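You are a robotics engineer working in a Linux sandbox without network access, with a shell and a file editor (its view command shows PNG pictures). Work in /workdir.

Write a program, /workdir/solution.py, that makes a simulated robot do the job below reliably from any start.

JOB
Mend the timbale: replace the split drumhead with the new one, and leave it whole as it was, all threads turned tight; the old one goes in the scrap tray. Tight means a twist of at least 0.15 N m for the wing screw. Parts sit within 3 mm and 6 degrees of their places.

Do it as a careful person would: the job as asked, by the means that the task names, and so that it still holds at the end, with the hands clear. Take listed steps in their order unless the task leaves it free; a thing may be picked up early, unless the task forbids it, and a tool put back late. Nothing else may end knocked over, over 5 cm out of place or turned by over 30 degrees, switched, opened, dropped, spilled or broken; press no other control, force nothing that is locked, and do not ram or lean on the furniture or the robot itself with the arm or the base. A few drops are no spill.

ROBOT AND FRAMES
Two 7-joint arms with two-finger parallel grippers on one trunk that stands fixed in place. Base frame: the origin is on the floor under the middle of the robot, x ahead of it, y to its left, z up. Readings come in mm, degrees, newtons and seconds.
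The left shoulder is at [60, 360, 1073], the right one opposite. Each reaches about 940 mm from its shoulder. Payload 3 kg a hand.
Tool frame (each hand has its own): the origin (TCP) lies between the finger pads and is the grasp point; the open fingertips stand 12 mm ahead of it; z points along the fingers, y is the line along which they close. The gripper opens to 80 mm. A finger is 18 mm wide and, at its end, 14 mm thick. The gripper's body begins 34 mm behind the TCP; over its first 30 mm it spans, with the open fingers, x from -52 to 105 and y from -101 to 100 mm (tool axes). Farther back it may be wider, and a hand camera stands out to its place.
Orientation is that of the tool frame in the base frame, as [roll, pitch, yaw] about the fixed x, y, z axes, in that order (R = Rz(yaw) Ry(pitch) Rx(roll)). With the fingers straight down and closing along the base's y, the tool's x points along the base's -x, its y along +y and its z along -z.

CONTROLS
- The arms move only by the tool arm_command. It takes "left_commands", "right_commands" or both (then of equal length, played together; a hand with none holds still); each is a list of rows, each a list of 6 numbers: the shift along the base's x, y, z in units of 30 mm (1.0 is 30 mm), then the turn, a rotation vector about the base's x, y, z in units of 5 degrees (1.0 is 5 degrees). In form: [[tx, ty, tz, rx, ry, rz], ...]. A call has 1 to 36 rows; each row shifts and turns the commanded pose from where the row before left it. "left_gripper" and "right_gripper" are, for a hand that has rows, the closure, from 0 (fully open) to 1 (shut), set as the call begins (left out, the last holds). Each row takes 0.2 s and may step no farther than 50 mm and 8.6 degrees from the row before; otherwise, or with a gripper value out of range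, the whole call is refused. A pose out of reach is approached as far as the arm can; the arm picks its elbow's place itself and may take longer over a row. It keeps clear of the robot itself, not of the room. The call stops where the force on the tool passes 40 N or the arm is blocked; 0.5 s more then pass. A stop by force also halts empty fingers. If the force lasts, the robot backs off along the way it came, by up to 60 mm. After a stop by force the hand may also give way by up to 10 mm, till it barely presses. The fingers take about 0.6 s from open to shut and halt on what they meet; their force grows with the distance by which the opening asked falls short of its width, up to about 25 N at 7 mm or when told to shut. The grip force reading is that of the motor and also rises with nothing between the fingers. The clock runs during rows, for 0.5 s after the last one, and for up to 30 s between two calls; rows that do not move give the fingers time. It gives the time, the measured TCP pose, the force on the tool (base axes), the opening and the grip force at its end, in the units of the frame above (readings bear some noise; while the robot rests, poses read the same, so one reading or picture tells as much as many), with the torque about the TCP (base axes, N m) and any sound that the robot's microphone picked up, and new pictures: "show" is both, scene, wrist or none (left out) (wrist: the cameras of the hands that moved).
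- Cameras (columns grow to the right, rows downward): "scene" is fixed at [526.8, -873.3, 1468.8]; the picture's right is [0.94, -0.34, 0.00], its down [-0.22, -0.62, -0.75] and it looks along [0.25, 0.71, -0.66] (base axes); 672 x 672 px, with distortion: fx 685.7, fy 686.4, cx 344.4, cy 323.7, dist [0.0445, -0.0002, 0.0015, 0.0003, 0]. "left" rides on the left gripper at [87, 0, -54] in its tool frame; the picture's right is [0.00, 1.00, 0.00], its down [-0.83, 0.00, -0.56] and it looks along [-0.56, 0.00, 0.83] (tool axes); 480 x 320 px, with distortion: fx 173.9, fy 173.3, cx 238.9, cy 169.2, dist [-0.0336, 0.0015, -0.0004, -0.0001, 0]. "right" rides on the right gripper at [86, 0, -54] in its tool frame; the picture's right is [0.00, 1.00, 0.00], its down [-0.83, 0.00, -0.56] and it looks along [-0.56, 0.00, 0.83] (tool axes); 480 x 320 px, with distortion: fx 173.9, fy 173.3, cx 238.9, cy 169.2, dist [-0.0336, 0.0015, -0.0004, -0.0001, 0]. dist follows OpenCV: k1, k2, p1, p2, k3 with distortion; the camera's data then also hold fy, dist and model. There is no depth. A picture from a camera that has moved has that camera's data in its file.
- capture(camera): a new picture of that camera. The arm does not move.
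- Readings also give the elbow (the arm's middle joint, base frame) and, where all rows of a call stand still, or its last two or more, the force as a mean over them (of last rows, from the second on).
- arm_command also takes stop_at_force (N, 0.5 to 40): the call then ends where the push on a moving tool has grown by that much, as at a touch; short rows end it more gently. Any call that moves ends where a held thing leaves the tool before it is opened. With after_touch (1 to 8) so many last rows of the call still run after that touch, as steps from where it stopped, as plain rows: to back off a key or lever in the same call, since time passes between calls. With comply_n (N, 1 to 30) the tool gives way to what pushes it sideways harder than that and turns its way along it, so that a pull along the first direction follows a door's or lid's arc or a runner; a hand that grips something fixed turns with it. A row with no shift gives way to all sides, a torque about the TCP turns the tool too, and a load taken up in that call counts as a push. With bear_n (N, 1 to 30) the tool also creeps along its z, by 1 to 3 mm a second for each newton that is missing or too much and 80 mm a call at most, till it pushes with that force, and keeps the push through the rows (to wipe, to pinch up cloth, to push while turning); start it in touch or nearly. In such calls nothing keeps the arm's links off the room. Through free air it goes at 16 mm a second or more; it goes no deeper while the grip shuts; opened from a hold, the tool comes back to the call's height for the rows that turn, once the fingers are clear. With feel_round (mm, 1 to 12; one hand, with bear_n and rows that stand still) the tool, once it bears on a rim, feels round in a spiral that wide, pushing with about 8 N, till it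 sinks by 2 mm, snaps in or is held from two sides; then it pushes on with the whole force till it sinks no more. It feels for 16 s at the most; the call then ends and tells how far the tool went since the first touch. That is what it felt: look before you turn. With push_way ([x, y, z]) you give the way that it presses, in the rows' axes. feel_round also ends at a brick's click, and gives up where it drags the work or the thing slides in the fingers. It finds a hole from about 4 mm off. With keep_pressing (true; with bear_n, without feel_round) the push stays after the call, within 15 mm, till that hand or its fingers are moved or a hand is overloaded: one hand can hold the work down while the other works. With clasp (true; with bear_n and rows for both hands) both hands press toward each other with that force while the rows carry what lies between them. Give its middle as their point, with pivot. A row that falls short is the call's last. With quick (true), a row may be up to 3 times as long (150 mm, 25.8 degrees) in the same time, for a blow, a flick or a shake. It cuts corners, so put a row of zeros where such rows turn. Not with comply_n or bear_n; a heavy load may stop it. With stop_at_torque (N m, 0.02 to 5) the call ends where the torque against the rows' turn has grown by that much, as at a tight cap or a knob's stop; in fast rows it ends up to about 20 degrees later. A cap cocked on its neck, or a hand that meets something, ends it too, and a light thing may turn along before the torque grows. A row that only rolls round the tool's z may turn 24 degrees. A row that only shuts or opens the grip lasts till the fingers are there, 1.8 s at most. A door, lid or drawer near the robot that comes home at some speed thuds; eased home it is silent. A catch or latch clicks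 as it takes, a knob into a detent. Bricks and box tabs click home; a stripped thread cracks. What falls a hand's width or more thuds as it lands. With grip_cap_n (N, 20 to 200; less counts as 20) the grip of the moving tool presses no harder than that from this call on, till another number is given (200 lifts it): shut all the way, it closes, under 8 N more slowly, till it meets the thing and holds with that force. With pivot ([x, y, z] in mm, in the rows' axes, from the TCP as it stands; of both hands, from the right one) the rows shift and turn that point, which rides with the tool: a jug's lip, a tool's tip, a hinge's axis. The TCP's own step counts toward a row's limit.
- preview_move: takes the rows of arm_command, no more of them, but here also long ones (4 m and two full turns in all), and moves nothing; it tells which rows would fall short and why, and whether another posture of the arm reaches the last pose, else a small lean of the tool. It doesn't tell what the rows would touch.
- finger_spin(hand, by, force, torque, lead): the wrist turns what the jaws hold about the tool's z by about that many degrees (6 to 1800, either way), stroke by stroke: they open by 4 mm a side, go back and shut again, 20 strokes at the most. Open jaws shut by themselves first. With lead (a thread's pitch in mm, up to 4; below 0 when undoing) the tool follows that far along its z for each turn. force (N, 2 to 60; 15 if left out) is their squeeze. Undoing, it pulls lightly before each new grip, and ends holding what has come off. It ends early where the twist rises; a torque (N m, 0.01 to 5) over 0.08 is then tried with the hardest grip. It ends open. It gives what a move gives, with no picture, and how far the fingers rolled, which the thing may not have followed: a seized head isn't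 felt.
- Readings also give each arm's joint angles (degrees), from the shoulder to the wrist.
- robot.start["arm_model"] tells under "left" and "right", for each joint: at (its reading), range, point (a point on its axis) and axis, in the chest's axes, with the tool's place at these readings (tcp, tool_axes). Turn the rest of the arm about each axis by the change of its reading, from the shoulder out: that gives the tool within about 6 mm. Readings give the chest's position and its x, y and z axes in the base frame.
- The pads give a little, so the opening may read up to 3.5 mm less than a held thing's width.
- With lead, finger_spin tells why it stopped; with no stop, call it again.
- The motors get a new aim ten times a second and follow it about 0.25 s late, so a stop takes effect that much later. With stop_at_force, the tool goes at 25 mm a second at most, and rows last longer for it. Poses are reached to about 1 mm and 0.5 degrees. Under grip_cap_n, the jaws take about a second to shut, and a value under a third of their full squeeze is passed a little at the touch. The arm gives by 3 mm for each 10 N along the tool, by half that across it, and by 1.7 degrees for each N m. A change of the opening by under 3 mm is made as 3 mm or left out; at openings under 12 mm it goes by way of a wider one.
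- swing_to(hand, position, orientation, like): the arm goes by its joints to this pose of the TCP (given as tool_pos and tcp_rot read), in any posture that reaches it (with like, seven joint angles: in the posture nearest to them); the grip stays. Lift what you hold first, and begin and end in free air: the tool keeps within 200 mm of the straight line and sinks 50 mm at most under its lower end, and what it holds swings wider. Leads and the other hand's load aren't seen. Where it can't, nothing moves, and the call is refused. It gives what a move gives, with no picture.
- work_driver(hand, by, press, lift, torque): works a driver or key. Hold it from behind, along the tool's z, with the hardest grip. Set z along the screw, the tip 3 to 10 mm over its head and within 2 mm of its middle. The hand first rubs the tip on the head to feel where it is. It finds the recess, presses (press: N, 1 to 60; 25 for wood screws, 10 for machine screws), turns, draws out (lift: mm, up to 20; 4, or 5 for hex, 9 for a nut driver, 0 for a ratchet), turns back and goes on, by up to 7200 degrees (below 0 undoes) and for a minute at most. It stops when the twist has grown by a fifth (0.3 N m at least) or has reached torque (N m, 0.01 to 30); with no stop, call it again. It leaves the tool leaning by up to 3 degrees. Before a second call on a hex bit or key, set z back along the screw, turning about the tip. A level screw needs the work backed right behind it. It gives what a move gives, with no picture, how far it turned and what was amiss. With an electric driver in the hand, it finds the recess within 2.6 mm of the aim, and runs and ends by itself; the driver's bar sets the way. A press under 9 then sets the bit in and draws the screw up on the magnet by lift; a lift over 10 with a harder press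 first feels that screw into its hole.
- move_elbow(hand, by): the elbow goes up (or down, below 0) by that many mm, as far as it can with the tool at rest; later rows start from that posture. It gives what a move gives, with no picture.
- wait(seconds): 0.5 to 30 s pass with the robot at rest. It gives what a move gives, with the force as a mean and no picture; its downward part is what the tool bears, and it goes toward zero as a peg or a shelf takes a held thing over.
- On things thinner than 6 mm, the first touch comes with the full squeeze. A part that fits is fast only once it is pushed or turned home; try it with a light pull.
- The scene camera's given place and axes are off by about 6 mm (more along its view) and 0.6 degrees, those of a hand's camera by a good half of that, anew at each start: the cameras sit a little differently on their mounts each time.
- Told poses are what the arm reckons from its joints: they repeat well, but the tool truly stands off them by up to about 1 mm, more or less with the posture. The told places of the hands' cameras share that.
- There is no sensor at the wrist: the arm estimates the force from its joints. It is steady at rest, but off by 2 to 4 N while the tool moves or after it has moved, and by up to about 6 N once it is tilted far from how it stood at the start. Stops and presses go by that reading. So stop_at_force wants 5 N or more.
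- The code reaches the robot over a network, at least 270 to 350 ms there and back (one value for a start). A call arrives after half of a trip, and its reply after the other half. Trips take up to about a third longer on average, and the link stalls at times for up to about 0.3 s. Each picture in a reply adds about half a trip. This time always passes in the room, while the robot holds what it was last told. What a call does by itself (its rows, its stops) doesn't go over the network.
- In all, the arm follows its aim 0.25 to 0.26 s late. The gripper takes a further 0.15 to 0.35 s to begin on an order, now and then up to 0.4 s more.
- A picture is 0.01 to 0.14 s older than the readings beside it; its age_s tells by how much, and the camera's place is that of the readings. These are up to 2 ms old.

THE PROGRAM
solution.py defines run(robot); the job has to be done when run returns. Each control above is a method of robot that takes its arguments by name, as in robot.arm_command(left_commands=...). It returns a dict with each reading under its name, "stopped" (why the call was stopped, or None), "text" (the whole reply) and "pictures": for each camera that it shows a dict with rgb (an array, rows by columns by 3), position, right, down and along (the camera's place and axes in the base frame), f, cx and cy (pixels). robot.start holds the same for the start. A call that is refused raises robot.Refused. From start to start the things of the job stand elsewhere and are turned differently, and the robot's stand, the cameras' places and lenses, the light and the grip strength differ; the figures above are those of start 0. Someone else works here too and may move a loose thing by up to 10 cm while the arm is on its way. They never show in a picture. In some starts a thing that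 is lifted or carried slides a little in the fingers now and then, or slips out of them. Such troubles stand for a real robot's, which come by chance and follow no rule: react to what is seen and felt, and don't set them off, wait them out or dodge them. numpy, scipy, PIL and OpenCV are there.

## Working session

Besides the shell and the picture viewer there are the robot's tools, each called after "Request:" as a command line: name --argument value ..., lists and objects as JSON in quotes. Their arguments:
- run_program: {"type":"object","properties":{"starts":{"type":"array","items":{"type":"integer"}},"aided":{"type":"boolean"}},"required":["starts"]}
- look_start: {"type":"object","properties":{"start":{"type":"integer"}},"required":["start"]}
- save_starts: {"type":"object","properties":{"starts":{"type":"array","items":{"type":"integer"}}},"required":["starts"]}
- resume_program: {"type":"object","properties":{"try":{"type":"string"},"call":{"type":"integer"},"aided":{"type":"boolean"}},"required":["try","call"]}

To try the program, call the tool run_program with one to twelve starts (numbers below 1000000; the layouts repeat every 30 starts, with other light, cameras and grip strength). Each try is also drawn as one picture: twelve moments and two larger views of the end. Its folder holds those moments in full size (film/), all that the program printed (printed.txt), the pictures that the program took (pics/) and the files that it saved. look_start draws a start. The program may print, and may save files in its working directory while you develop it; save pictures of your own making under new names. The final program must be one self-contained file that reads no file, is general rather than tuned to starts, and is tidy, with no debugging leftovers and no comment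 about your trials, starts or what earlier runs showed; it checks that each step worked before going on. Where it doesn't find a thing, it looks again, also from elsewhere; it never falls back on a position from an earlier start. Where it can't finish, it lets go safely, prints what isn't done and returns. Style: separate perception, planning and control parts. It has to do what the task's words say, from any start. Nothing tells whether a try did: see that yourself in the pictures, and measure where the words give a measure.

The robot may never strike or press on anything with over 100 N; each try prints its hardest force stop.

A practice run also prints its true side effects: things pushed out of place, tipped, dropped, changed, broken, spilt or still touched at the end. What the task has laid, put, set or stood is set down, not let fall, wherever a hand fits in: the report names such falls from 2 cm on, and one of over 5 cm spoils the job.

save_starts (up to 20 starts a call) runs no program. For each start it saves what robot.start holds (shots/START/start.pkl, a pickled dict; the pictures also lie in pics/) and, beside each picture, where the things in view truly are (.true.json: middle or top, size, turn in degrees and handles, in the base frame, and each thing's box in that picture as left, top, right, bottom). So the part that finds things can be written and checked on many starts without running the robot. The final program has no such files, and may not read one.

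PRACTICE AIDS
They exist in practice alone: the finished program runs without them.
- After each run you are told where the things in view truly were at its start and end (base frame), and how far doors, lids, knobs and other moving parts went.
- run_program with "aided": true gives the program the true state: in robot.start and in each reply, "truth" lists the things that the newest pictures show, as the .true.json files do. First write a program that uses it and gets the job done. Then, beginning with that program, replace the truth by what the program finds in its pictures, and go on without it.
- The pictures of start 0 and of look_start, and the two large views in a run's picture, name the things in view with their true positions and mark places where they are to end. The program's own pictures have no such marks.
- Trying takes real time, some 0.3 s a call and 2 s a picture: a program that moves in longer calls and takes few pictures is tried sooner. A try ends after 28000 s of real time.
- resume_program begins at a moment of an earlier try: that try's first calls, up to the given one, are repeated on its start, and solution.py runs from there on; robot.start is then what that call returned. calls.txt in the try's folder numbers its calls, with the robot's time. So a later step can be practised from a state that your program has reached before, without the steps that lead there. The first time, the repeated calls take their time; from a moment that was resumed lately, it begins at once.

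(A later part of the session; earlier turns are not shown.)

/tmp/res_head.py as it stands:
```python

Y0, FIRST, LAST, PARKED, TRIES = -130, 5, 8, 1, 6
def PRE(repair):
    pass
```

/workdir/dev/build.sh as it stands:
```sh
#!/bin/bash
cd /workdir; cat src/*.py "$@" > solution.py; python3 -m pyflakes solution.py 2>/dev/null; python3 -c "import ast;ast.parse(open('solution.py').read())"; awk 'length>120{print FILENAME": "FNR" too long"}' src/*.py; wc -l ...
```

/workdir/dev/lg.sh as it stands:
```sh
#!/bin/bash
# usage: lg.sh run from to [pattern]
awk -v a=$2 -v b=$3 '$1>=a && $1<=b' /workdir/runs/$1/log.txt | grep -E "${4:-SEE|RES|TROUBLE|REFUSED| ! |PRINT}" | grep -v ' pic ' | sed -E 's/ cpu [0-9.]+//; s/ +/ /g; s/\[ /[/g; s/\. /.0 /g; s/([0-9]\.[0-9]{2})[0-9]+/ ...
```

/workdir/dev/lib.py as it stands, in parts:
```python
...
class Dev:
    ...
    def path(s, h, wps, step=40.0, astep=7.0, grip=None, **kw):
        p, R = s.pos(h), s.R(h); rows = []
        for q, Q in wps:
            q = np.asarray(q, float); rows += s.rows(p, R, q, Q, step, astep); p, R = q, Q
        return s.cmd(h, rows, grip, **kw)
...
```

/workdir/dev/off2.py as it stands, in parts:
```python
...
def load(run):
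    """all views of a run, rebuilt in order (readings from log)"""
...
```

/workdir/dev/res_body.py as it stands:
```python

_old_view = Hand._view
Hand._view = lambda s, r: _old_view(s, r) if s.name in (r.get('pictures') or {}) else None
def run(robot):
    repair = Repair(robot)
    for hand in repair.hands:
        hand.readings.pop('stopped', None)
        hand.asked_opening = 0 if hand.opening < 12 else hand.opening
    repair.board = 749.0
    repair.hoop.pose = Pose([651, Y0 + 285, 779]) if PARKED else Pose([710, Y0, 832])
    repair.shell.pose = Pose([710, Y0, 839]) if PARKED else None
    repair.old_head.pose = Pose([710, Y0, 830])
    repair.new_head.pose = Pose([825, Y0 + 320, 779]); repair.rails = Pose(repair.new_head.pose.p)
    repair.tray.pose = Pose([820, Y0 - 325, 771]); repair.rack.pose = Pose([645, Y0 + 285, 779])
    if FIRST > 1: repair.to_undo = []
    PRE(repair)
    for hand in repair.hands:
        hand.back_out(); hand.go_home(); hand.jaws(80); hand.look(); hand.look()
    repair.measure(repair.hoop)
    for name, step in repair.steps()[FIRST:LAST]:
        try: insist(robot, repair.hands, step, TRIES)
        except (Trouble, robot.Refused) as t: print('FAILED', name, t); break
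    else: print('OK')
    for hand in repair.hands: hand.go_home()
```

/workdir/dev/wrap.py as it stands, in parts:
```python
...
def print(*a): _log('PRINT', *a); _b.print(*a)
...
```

Request:
run_program --starts '[165,166,167,168,169,170,171,172,173,174,175,176]'

```text
start 165: the program ran to its end; ended at 2378 s after 941 calls; force stops 0; side effects: none; picture: runs/061_start165/film.png
truly, at the start (base frame, mm): new drumhead middle [825.0, 290.0, 784.0], turned -90.0 degrees; drum hoop middle [710.0, -30.0, 843.0], turned -90.0 degrees; wing screw middle [780.0, -100.0, 834.0], turned -90.0 degrees; wing screw middle [780.0, 40.0, 834.0], turned -90.0 degrees; wing screw middle [640.0, 40.0, 835.0], turned -90.0 degrees; wing screw middle [640.0, -100.0, 835.0], turned -90.0 degrees; split drumhead middle [710.0, -30.0, 836.0], turned -90.0 degrees; scrap tray top [820.0, -355.0, 753.0], turned -90.0 degrees; timbale shell middle [710.0, -30.0, 794.0], turned -90.0 degrees; drum board middle [760.0, -30.0, 759.0], turned -90.0 degrees
truly, at the end (base frame, mm): new drumhead middle [714.0, -30.0, 835.0], turned -116.0 degrees; drum hoop middle [715.0, -31.0, 843.0], turned -90.0 degrees; wing screw middle [784.0, -101.0, 834.0], turned -119.0 degrees; wing screw middle [785.0, 39.0, 834.0], turned -87.0 degrees; wing screw middle [644.0, 40.0, 834.0], turned -179.0 degrees; wing screw middle [644.0, -100.0, 834.0], turned 179.0 degrees; split drumhead middle [826.0, -349.0, 758.0], turned -135.0 degrees; scrap tray top [822.0, -353.0, 753.0], turned -90.0 degrees; blue synth lead middle [736.0, 555.0, 742.0]
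The timbale is mended.

start 166: the program ran to its end; ended at 2692 s after 1065 calls; force stops 0; side effects: none; picture: runs/061_start166/film.png
truly, at the start (base frame, mm): new drumhead middle [825.0, 240.0, 784.0], turned -90.0 degrees; drum hoop middle [710.0, -80.0, 843.0], turned -90.0 degrees; wing screw middle [780.0, -150.0, 834.0], turned -90.0 degrees; wing screw middle [780.0, -10.0, 834.0], turned -90.0 degrees; wing screw middle [640.0, -10.0, 835.0], turned -90.0 degrees; wing screw middle [640.0, -150.0, 835.0], turned -90.0 degrees; split drumhead middle [710.0, -80.0, 836.0], turned -90.0 degrees; scrap tray top [820.0, -405.0, 753.0], turned -90.0 degrees; timbale shell middle [710.0, -80.0, 794.0], turned -90.0 degrees
truly, at the end (base frame, mm): new drumhead middle [702.0, -83.0, 835.0], turned -115.0 degrees; drum hoop middle [701.0, -83.0, 843.0], turned -93.0 degrees; wing screw middle [768.0, -157.0, 834.0], turned -5.0 degrees; wing screw middle [775.0, -17.0, 834.0], turned -135.0 degrees; wing screw middle [635.0, -10.0, 834.0], turned 100.0 degrees; wing screw middle [628.0, -150.0, 834.0], turned 138.0 degrees; split drumhead middle [824.0, -403.0, 758.0], turned -134.0 degrees; scrap tray top [820.0, -405.0, 753.0], turned -90.0 degrees; blue synth lead middle [736.0, 505.0, 742.0]
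The timbale is mended.

start 167: the program ran to its end; ended at 2438 s after 946 calls; force stops 0; side effects: none; picture: runs/061_start167/film.png
truly, at the start (base frame, mm): new drumhead middle [825.0, 340.0, 784.0], turned -90.0 degrees; drum hoop middle [710.0, 20.0, 843.0], turned -90.0 degrees; wing screw middle [780.0, -50.0, 834.0], turned -90.0 degrees; wing screw middle [780.0, 90.0, 834.0], turned -90.0 degrees; wing screw middle [640.0, 90.0, 835.0], turned -90.0 degrees; wing screw middle [640.0, -50.0, 835.0], turned -90.0 degrees; split drumhead middle [710.0, 20.0, 836.0], turned -90.0 degrees; scrap tray top [820.0, -305.0, 753.0], turned -90.0 degrees; timbale shell middle [710.0, 20.0, 794.0], turned -90.0 degrees; drum board middle [760.0, 20.0, 759.0], turned -90.0 degrees; scrap tray middle [820.0, -305.0, 760.0], turned -90.0 degrees
truly, at the end (base frame, mm): new drumhead middle [714.0, 13.0, 835.0], turned -123.0 degrees; drum hoop middle [715.0, 14.0, 843.0], turned -96.0 degrees; wing screw middle [777.0, -63.0, 834.0], turned -82.0 degrees; wing screw middle [791.0, 76.0, 834.0], turned -108.0 degrees; wing screw middle [652.0, 90.0, 834.0], turned 126.0 degrees; wing screw middle [638.0, -49.0, 834.0], turned 144.0 degrees; split drumhead middle [829.0, -302.0, 758.0], turned -135.0 degrees; scrap tray top [821.0, -305.0, 753.0], turned -90.0 degrees; orange synth lead middle [735.0, -565.0, 742.0]
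The timbale is mended.

start 168: the program ran to its end; ended at 2437 s after 969 calls; force stops 0; side effects: none; picture: runs/061_start168/film.png
truly, at the start (base frame, mm): new drumhead middle [825.0, 290.0, 784.0], turned -90.0 degrees; drum hoop middle [710.0, -30.0, 843.0], turned -90.0 degrees; wing screw middle [780.0, -100.0, 834.0], turned -90.0 degrees; wing screw middle [780.0, 40.0, 834.0], turned -90.0 degrees; wing screw middle [640.0, 40.0, 835.0], turned -90.0 degrees; wing screw middle [640.0, -100.0, 835.0], turned -90.0 degrees; split drumhead middle [710.0, -30.0, 836.0], turned -90.0 degrees; scrap tray top [820.0, -355.0, 753.0], turned -90.0 degrees; timbale shell middle [710.0, -30.0, 794.0], turned -90.0 degrees; scrap tray middle [820.0, -355.0, 760.0], turned -90.0 degrees
truly, at the end (base frame, mm): new drumhead middle [703.0, -28.0, 835.0], turned -121.0 degrees; drum hoop middle [704.0, -28.0, 843.0], turned -97.0 degrees; wing screw middle [765.0, -106.0, 834.0], turned -130.0 degrees; wing screw middle [782.0, 33.0, 834.0], turned -107.0 degrees; wing screw middle [643.0, 50.0, 834.0], turned 135.0 degrees; wing screw middle [626.0, -89.0, 834.0], turned 162.0 degrees; split drumhead middle [827.0, -349.0, 758.0], turned -136.0 degrees; scrap tray top [820.0, -354.0, 753.0], turned -90.0 degrees
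The timbale is mended.

start 169: the program ran to its end; ended at 2324 s after 909 calls; force stops 0; side effects: none; picture: runs/061_start169/film.png
truly, at the start (base frame, mm): new drumhead middle [825.0, 290.0, 784.0], turned -90.0 degrees; drum hoop middle [710.0, -30.0, 843.0], turned -90.0 degrees; wing screw middle [780.0, -100.0, 834.0], turned -90.0 degrees; wing screw middle [780.0, 40.0, 834.0], turned -90.0 degrees; wing screw middle [640.0, 40.0, 835.0], turned -90.0 degrees; wing screw middle [640.0, -100.0, 835.0], turned -90.0 degrees; split drumhead middle [710.0, -30.0, 836.0], turned -90.0 degrees; scrap tray top [820.0, -355.0, 753.0], turned -90.0 degrees; timbale shell middle [710.0, -30.0, 794.0], turned -90.0 degrees; drum board middle [760.0, -30.0, 759.0], turned -90.0 degrees; scrap tray middle [820.0, -355.0, 760.0], turned -90.0 degrees
truly, at the end (base frame, mm): new drumhead middle [709.0, -37.0, 835.0], turned -117.0 degrees; drum hoop middle [708.0, -37.0, 843.0], turned -93.0 degrees; wing screw middle [775.0, -109.0, 834.0], turned -116.0 degrees; wing screw middle [781.0, 31.0, 834.0], turned -87.0 degrees; wing screw middle [641.0, 37.0, 834.0], turned 143.0 degrees; wing screw middle [635.0, -103.0, 834.0], turned 142.0 degrees; split drumhead middle [829.0, -347.0, 758.0], turned -135.0 degrees; scrap tray top [820.0, -355.0, 753.0], turned -90.0 degrees; blue synth lead middle [736.0, 555.0, 742.0]
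The timbale is mended.

start 170: the program ran to its end; ended at 2143 s after 881 calls; force stops 0; side effects: none; picture: runs/061_start170/film.png
truly, at the start (base frame, mm): new drumhead middle [825.0, 190.0, 784.0], turned -90.0 degrees; drum hoop middle [710.0, -130.0, 843.0], turned -90.0 degrees; wing screw middle [780.0, -200.0, 834.0], turned -90.0 degrees; wing screw middle [780.0, -60.0, 834.0], turned -90.0 degrees; wing screw middle [640.0, -60.0, 835.0], turned -90.0 degrees; wing screw middle [640.0, -200.0, 835.0], turned -90.0 degrees; split drumhead middle [710.0, -130.0, 836.0], turned -90.0 degrees; scrap tray top [820.0, -455.0, 753.0], turned -90.0 degrees; timbale shell middle [710.0, -130.0, 794.0], turned -90.0 degrees; drum board middle [760.0, -130.0, 759.0], turned -90.0 degrees; blue synth lead middle [736.0, 455.0, 742.0]
truly, at the end (base frame, mm): new drumhead middle [708.0, -133.0, 835.0], turned -111.0 degrees; drum hoop middle [708.0, -133.0, 843.0], turned -91.0 degrees; wing screw middle [777.0, -203.0, 834.0], turned 64.0 degrees; wing screw middle [779.0, -63.0, 834.0], turned -132.0 degrees; wing screw middle [639.0, -61.0, 834.0], turned 103.0 degrees; wing screw middle [637.0, -201.0, 834.0], turned 164.0 degrees; split drumhead middle [823.0, -455.0, 758.0], turned -133.0 degrees; scrap tray top [820.0, -456.0, 753.0], turned -90.0 degrees; blue synth lead middle [736.0, 455.0, 742.0]
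The timbale is mended.

start 171: the program ran to its end; ended at 2286 s after 924 calls; force stops 0; side effects: none; picture: runs/061_start171/film.png
truly, at the start (base frame, mm): new drumhead middle [825.0, 290.0, 784.0], turned -90.0 degrees; drum hoop middle [710.0, -30.0, 843.0], turned -90.0 degrees; wing screw middle [780.0, -100.0, 834.0], turned -90.0 degrees; wing screw middle [780.0, 40.0, 834.0], turned -90.0 degrees; wing screw middle [640.0, 40.0, 835.0], turned -90.0 degrees; wing screw middle [640.0, -100.0, 835.0], turned -90.0 degrees; split drumhead middle [710.0, -30.0, 836.0], turned -90.0 degrees; scrap tray top [820.0, -355.0, 753.0], turned -90.0 degrees; timbale shell middle [710.0, -30.0, 794.0], turned -90.0 degrees; scrap tray middle [820.0, -355.0, 760.0], turned -90.0 degrees; drum board middle [760.0, -30.0, 759.0], turned -90.0 degrees
truly, at the end (base frame, mm): new drumhead middle [709.0, -35.0, 835.0], turned -117.0 degrees; drum hoop middle [708.0, -35.0, 843.0], turned -92.0 degrees; wing screw middle [776.0, -107.0, 834.0], turned -124.0 degrees; wing screw middle [781.0, 33.0, 834.0], turned -93.0 degrees; wing screw middle [642.0, 38.0, 834.0], turned 147.0 degrees; wing screw middle [636.0, -102.0, 834.0], turned 167.0 degrees; split drumhead middle [829.0, -347.0, 758.0], turned -135.0 degrees; scrap tray top [821.0, -355.0, 753.0], turned -90.0 degrees; blue synth lead middle [736.0, 555.0, 742.0]
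The timbale is mended.

start 172: the program ran to its end; ended at 2535 s after 1048 calls; force stops 0; side effects: none; picture: runs/061_start172/film.png
truly, at the start (base frame, mm): new drumhead middle [825.0, 290.0, 784.0], turned -90.0 degrees; drum hoop middle [710.0, -30.0, 843.0], turned -90.0 degrees; wing screw middle [780.0, -100.0, 834.0], turned -90.0 degrees; wing screw middle [780.0, 40.0, 834.0], turned -90.0 degrees; wing screw middle [640.0, 40.0, 835.0], turned -90.0 degrees; wing screw middle [640.0, -100.0, 835.0], turned -90.0 degrees; split drumhead middle [710.0, -30.0, 836.0], turned -90.0 degrees; scrap tray top [820.0, -355.0, 753.0], turned -90.0 degrees; timbale shell middle [710.0, -30.0, 794.0], turned -90.0 degrees
truly, at the end (base frame, mm): new drumhead middle [712.0, -32.0, 835.0], turned -116.0 degrees; drum hoop middle [711.0, -33.0, 843.0], turned -92.0 degrees; wing screw middle [778.0, -104.0, 834.0], turned -124.0 degrees; wing screw middle [783.0, 36.0, 834.0], turned -107.0 degrees; wing screw middle [643.0, 41.0, 834.0], turned 129.0 degrees; wing screw middle [638.0, -99.0, 834.0], turned 148.0 degrees; split drumhead middle [824.0, -355.0, 758.0], turned -134.0 degrees; scrap tray top [820.0, -356.0, 753.0], turned -90.0 degrees
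The timbale is mended.

start 173: the program ran to its end; ended at 2783 s after 1132 calls; force stops 0; side effects: none; picture: runs/061_start173/film.png
truly, at the start (base frame, mm): new drumhead middle [825.0, 290.0, 784.0], turned -90.0 degrees; drum hoop middle [710.0, -30.0, 843.0], turned -90.0 degrees; wing screw middle [780.0, -100.0, 834.0], turned -90.0 degrees; wing screw middle [780.0, 40.0, 834.0], turned -90.0 degrees; wing screw middle [640.0, 40.0, 835.0], turned -90.0 degrees; wing screw middle [640.0, -100.0, 835.0], turned -90.0 degrees; split drumhead middle [710.0, -30.0, 836.0], turned -90.0 degrees; scrap tray top [820.0, -355.0, 753.0], turned -90.0 degrees; timbale shell middle [710.0, -30.0, 794.0], turned -90.0 degrees
truly, at the end (base frame, mm): new drumhead middle [716.0, -32.0, 835.0], turned -117.0 degrees; drum hoop middle [715.0, -31.0, 843.0], turned -94.0 degrees; wing screw middle [781.0, -105.0, 834.0], turned -130.0 degrees; wing screw middle [790.0, 35.0, 834.0], turned -102.0 degrees; wing screw middle [650.0, 43.0, 834.0], turned -159.0 degrees; wing screw middle [641.0, -97.0, 834.0], turned 176.0 degrees; split drumhead middle [825.0, -353.0, 758.0], turned -134.0 degrees; scrap tray top [821.0, -355.0, 753.0], turned -90.0 degrees; blue synth lead middle [736.0, 555.0, 742.0]
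The timbale is mended.

start 174: the program ran to its end; ended at 2842 s after 1152 calls; force stops 0; side effects: none; picture: runs/061_start174/film.png
truly, at the start (base frame, mm): new drumhead middle [825.0, 190.0, 784.0], turned -90.0 degrees; drum hoop middle [710.0, -130.0, 843.0], turned -90.0 degrees; wing screw middle [780.0, -200.0, 834.0], turned -90.0 degrees; wing screw middle [780.0, -60.0, 834.0], turned -90.0 degrees; wing screw middle [640.0, -60.0, 835.0], turned -90.0 degrees; wing screw middle [640.0, -200.0, 835.0], turned -90.0 degrees; split drumhead middle [710.0, -130.0, 836.0], turned -90.0 degrees; scrap tray top [820.0, -455.0, 753.0], turned -90.0 degrees; timbale shell middle [710.0, -130.0, 794.0], turned -90.0 degrees; drum board middle [760.0, -130.0, 759.0], turned -90.0 degrees
truly, at the end (base frame, mm): new drumhead middle [699.0, -151.0, 835.0], turned -116.0 degrees; drum hoop middle [701.0, -150.0, 843.0], turned -94.0 degrees; wing screw middle [765.0, -225.0, 834.0], turned 84.0 degrees; wing screw middle [774.0, -85.0, 834.0], turned -175.0 degrees; wing screw middle [634.0, -77.0, 834.0], turned 100.0 degrees; wing screw middle [626.0, -217.0, 835.0], turned -135.0 degrees; split drumhead middle [829.0, -445.0, 758.0], turned -134.0 degrees; scrap tray top [821.0, -454.0, 753.0], turned -90.0 degrees; blue synth lead middle [736.0, 455.0, 742.0]; timbale shell middle [700.0, -151.0, 794.0], turned -93.0 degrees
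The timbale is mended.

start 175: the program ran to its end; ended at 2311 s after 897 calls; force stops 0; side effects: none; picture: runs/061_start175/film.png
truly, at the start (base frame, mm): new drumhead middle [825.0, 290.0, 784.0], turned -90.0 degrees; drum hoop middle [710.0, -30.0, 843.0], turned -90.0 degrees; wing screw middle [780.0, -100.0, 834.0], turned -90.0 degrees; wing screw middle [780.0, 40.0, 834.0], turned -90.0 degrees; wing screw middle [640.0, 40.0, 835.0], turned -90.0 degrees; wing screw middle [640.0, -100.0, 835.0], turned -90.0 degrees; split drumhead middle [710.0, -30.0, 836.0], turned -90.0 degrees; scrap tray top [820.0, -355.0, 753.0], turned -90.0 degrees; timbale shell middle [710.0, -30.0, 794.0], turned -90.0 degrees
truly, at the end (base frame, mm): new drumhead middle [712.0, -36.0, 835.0], turned -115.0 degrees; drum hoop middle [710.0, -35.0, 843.0], turned -91.0 degrees; wing screw middle [780.0, -106.0, 834.0], turned -127.0 degrees; wing screw middle [782.0, 34.0, 834.0], turned -94.0 degrees; wing screw middle [642.0, 36.0, 834.0], turned 141.0 degrees; wing screw middle [640.0, -104.0, 834.0], turned 167.0 degrees; split drumhead middle [827.0, -351.0, 758.0], turned -134.0 degrees; scrap tray top [821.0, -355.0, 753.0], turned -90.0 degrees; blue synth lead middle [736.0, 555.0, 742.0]
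The timbale is mended.

start 176: the program ran to its end; ended at 2194 s after 873 calls; force stops 0; side effects: none; picture: runs/061_start176/film.png
truly, at the start (base frame, mm): new drumhead middle [825.0, 290.0, 784.0], turned -90.0 degrees; drum hoop middle [710.0, -30.0, 843.0], turned -90.0 degrees; wing screw middle [780.0, -100.0, 834.0], turned -90.0 degrees; wing screw middle [780.0, 40.0, 834.0], turned -90.0 degrees; wing screw middle [640.0, 40.0, 835.0], turned -90.0 degrees; wing screw middle [640.0, -100.0, 835.0], turned -90.0 degrees; split drumhead middle [710.0, -30.0, 836.0], turned -90.0 degrees; scrap tray top [820.0, -355.0, 753.0], turned -90.0 degrees; timbale shell middle [710.0, -30.0, 794.0], turned -90.0 degrees; drum board middle [760.0, -30.0, 759.0], turned -90.0 degrees; blue synth lead middle [736.0, 555.0, 742.0]
truly, at the end (base frame, mm): new drumhead middle [705.0, -28.0, 835.0], turned -117.0 degrees; drum hoop middle [704.0, -26.0, 843.0], turned -93.0 degrees; wing screw middle [771.0, -101.0, 834.0], turned -127.0 degrees; wing screw middle [778.0, 39.0, 834.0], turned -89.0 degrees; wing screw middle [638.0, 46.0, 834.0], turned 139.0 degrees; wing screw middle [631.0, -94.0, 835.0], turned 176.0 degrees; split drumhead middle [824.0, -349.0, 758.0], turned -135.0 degrees; scrap tray top [821.0, -354.0, 753.0], turned -90.0 degrees; blue synth lead middle [736.0, 555.0, 742.0]
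The timbale is mended.
```

```bash
cd /workdir; ls runs/061_start174; head -5 runs/061_start174/calls.txt | cut -c1-300; tail -22 runs/061_start174/calls.txt | cut -c1-260; cat runs/061_start174/printed.txt; ls runs/061_start174/pics | head -5; ls runs/061_start174/pics | wc -l
```

```text
calls.txt
film
film.png
pics
printed.txt
solution.py
1 2.9 s swing_to
2 4.8 s arm_command
3 5.1 s capture
4 7.0 s swing_to
5 9.6 s arm_command
1131 2801.1 s wait
1132 2802.7 s arm_command
1133 2804.0 s wait
1134 2805.1 s arm_command
1135 2806.5 s arm_command
1136 2811.4 s arm_command
1137 2811.7 s capture
1138 2815.3 s arm_command
1139 2815.7 s capture
1140 2819.1 s arm_command
1141 2819.4 s capture
1142 2823.2 s arm_command
1143 2825.5 s arm_command
1144 2829.1 s arm_command
1145 2830.2 s arm_command
1146 2831.5 s wait
1147 2833.2 s arm_command
1148 2834.6 s wait
1149 2835.7 s arm_command
1150 2837.1 s arm_command
1151 2838.9 s arm_command
1152 2841.9 s swing_to
The timbale is mended.
000_left.json
000_left.png
000_right.json
000_right.png
000_scene.json
428
```

View /workdir/runs/061_start174/film.png

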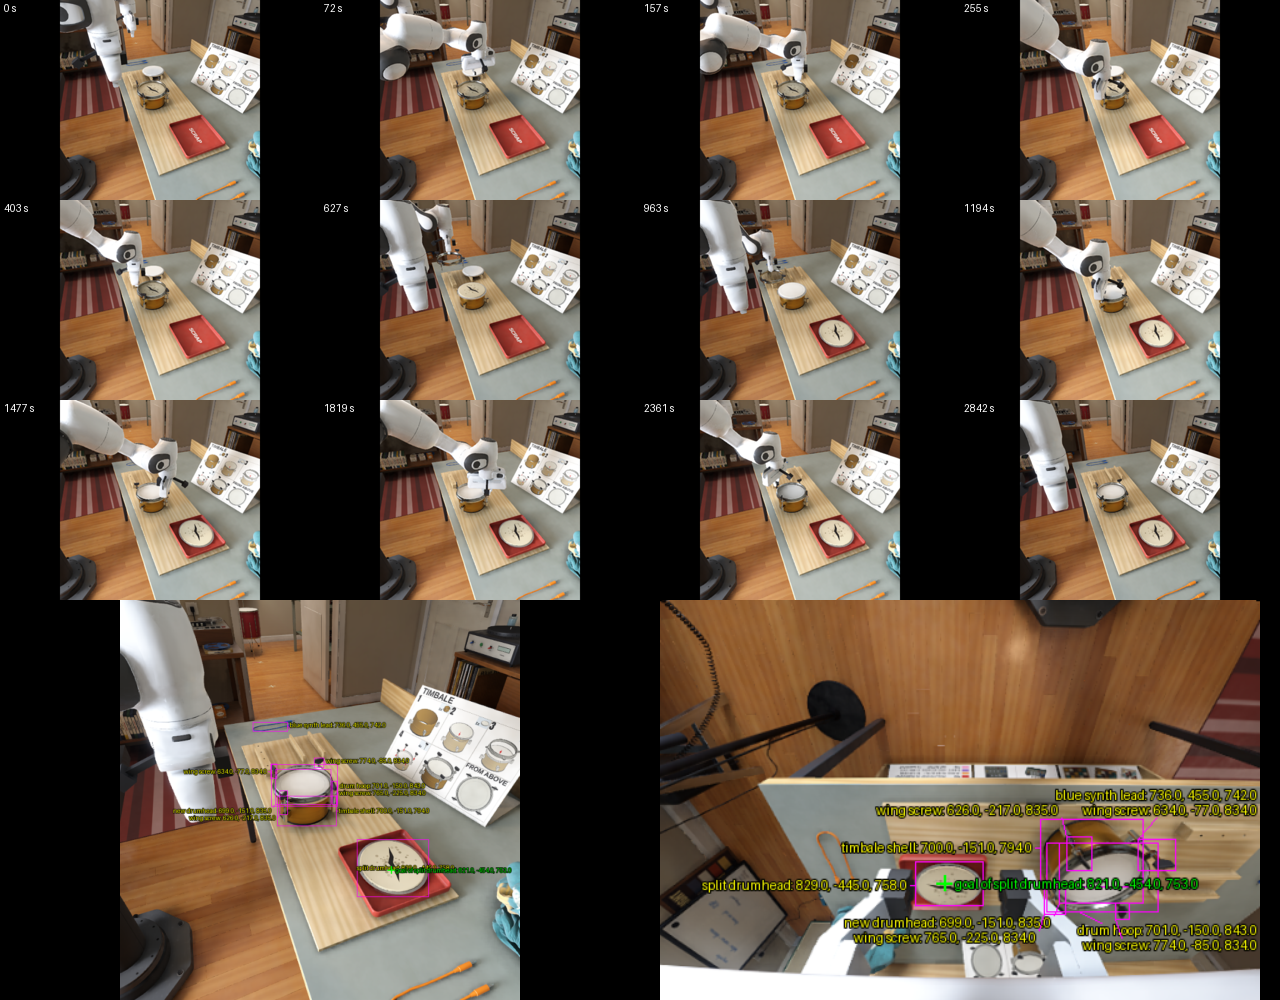

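```bash
cd /workdir; f=$(ls shots/*/pics/*.true.json shots/*/*.true.json 2>/dev/null | head -1); echo $f; python3 - "$f" <<'E'
import json,sys
d=json.load(open(sys.argv[1]))
items=d if isinstance(d,list) else d.get('things',d)
if isinstance(d,dict): print({k:(v if not isinstance(v,list) else len(v)) for k,v in d.items()})
for t in items: print(json.dumps(t)[:420])
E
ls shots | head -40 | tr '\n' ' '
```

```text
shots/0/pics/000_left.true.json
{'time_s': 0.0, 'things': 9}
{"name": "new drumhead", "centre": [825.0, 190.0, 784.0], "size": [168.0, 168.0, 11.0], "yaw": -90.0, "tilt": 0, "foot_top_z": [779.0, 790.0], "box": [220, 175, 276, 217]}
{"name": "drum hoop", "centre": [710.0, -130.0, 843.0], "size": [176.0, 176.0, 22.0], "yaw": -90.0, "tilt": 0, "foot_top_z": [832.0, 854.0], "box": [74, 145, 160, 207]}
{"name": "wing screw", "centre": [780.0, -200.0, 834.0], "size": [30.0, 12.0, 75.0], "yaw": -90.0, "tilt": 0, "foot_top_z": [797.0, 872.0], "box": [91, 199, 106, 209]}
{"name": "wing screw", "centre": [780.0, -60.0, 834.0], "size": [30.0, 12.0, 75.0], "yaw": -90.0, "tilt": 0, "foot_top_z": [797.0, 872.0], "box": [145, 190, 162, 209]}
{"name": "wing screw", "centre": [640.0, -60.0, 835.0], "size": [30.0, 12.0, 75.0], "yaw": -90.0, "tilt": 0, "foot_top_z": [797.0, 872.0], "box": [124, 145, 147, 163]}
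{"name": "wing screw", "centre": [640.0, -200.0, 835.0], "size": [30.0, 12.0, 75.0], "yaw": -90.0, "tilt": 0, "foot_top_z": [797.0, 872.0], "box": [60, 145, 91, 162]}
{"name": "split drumhead", "centre": [710.0, -130.0, 836.0], "size": [168.0, 168.0, 11.0], "yaw": -90.0, "tilt": 0, "foot_top_z": [830.0, 841.0], "box": [86, 152, 151, 202]}
{"name": "scrap tray", "top": [820.0, -455.0, 753.0], "size": [192.0, 192.0], "yaw": -90.0}
{"name": "timbale shell", "centre": [710.0, -130.0, 794.0], "size": [153.0, 153.0, 90.0], "yaw": -90.0, "tilt": 0, "foot_top_z": [749.0, 839.0], "box": [86, 135, 166, 193]}
0 1 10 11 12 13 14 15 16 17 18 19 2 20 21 22 23 24 25 26 27 28 29 3 4 5 6 7 8 9 
```

```bash
cd /workdir; cat dev/res.sh; W=200 dev/lg.sh 060_start159 330 385 'seat_new|SEE' | head -50
```

```text
#!/bin/bash
# res.sh Y0 FIRST LAST PARKED [TRIES] [PRE code]
cd /workdir
printf "\nY0, FIRST, LAST, PARKED, TRIES = $1, $2, $3, $4, ${5:-4}\ndef PRE(repair):\n    ${6:-pass}\n" > /tmp/res_head.py
dev/build.sh /tmp/res_head.py dev/res_body.py dev/wrap.py
 334 905.5 SEE locate_screw [581.9 284.4 780.5] yaw 9.9 tilt 0.0 
 340 921.0 SEE locate_screw [716.9 281.0 785.5] yaw 153.9 tilt 0.0 
 346 934.2 SEE locate_shell [711.5 68.7 838.1] yaw 0.3 tilt 0.0 
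 352 949.9 SEE locate_hoop [651.1 354.2 778.6] yaw -0.6 tilt 0.7 
 371 992.6 SEE locate_hoop [710.8 67.7 831.2] yaw 0.2 tilt 0.2 
 377 1009.4 SEE locate_hoop [710.8 67.8 831.2] yaw 0.3 tilt 0.5 
 383 1025.2 SEE locate_shell [711.6 68.5 838.1] yaw 0.1 tilt 0.0 
```

```bash
cd /workdir; cmp solution.py runs/061_start174/solution.py && echo same; cat runs/061_start174/pics/003_*.json 2>/dev/null | head -c 400; echo; python3 - <<'E'
import json,glob,os,re
import numpy as np
for r in sorted(glob.glob('runs/061_*'))+['runs/060_start159','runs/050_start134','runs/059_start148']:
    F=sorted([f for f in glob.glob(r+'/pics/*.json') if 'true' not in f and not os.path.basename(f).startswith('000_')],key=lambda f:int(os.path.basename(f).split('_')[0]))
    P=[]
    for f in F:
        d=json.load(open(f)); a=np.array(d['along']); dn=np.array(d['down'])
        z=0.83*a-0.56*dn
        P.append((f,np.array(d['position']),abs(z[2])<0.7))
    side=[i for i,p in enumerate(P) if p[2]]
    calls=[l.split() for l in open(r+'/calls.txt')]
    caps=[int(c[0]) for c in calls if c[-1]=='capture']
    first_wait=next(int(c[0]) for c in calls if c[-1]=='wait')
    print(os.path.basename(r),'pics',len(P),'sideways looks at pic',side,'call',[caps[i] for i in side],'first twist check',first_wait,'calls',len(calls))
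E
```

```text
same
{"position": [473.2, 270.9, 1133.9], "right": [0.0062, 1.0, -0.0039], "down": [0.8269, -0.0029, 0.5624], "along": [0.5624, -0.0068, -0.8269], "f": 173.9, "cx": 238.9, "cy": 169.2, "fy": 173.3, "dist": [-0.0336, 0.0015, -0.0004, -0.0001, 0], "model": "radial", "age_s": 0.048}
061_start165 pics 162 sideways looks at pic [30, 41] call [232, 278] first twist check 595 calls 941
061_start166 pics 216 sideways looks at pic [30, 41] call [226, 272] first twist check 848 calls 1065
061_start167 pics 168 sideways looks at pic [30, 41] call [233, 279] first twist check 729 calls 946
061_start168 pics 150 sideways looks at pic [30, 41] call [232, 278] first twist check 621 calls 969
061_start169 pics 153 sideways looks at pic [30, 41] call [232, 278] first twist check 565 calls 909
061_start170 pics 145 sideways looks at pic [30, 41, 42] call [226, 272, 280] first twist check 541 calls 881
061_start171 pics 153 sideways looks at pic [30, 41] call [232, 278] first twist check 699 calls 924
061_start172 pics 144 sideways looks at pic [30, 41] call [232, 278] first twist check 544 calls 1048
061_start173 pics 182 sideways looks at pic [32, 43] call [239, 285] first twist check 780 calls 1132
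061_start174 pics 211 sideways looks at pic [30, 41] call [226, 272] first twist check 783 calls 1152
061_start175 pics 146 sideways looks at pic [32, 43] call [239, 285] first twist check 682 calls 897
061_start176 pics 144 sideways looks at pic [30, 41] call [233, 279] first twist check 677 calls 873
060_start159 pics 154 sideways looks at pic [30, 41, 42] call [230, 276, 284] first twist check 704 calls 1050
050_start134 pics 180 sideways looks at pic [36, 47] call [257, 303] first twist check 685 calls 1059
059_start148 pics 209 sideways looks at pic [30, 41, 42, 49] call [232, 278, 286, 317] first twist check 858 calls 1269
```

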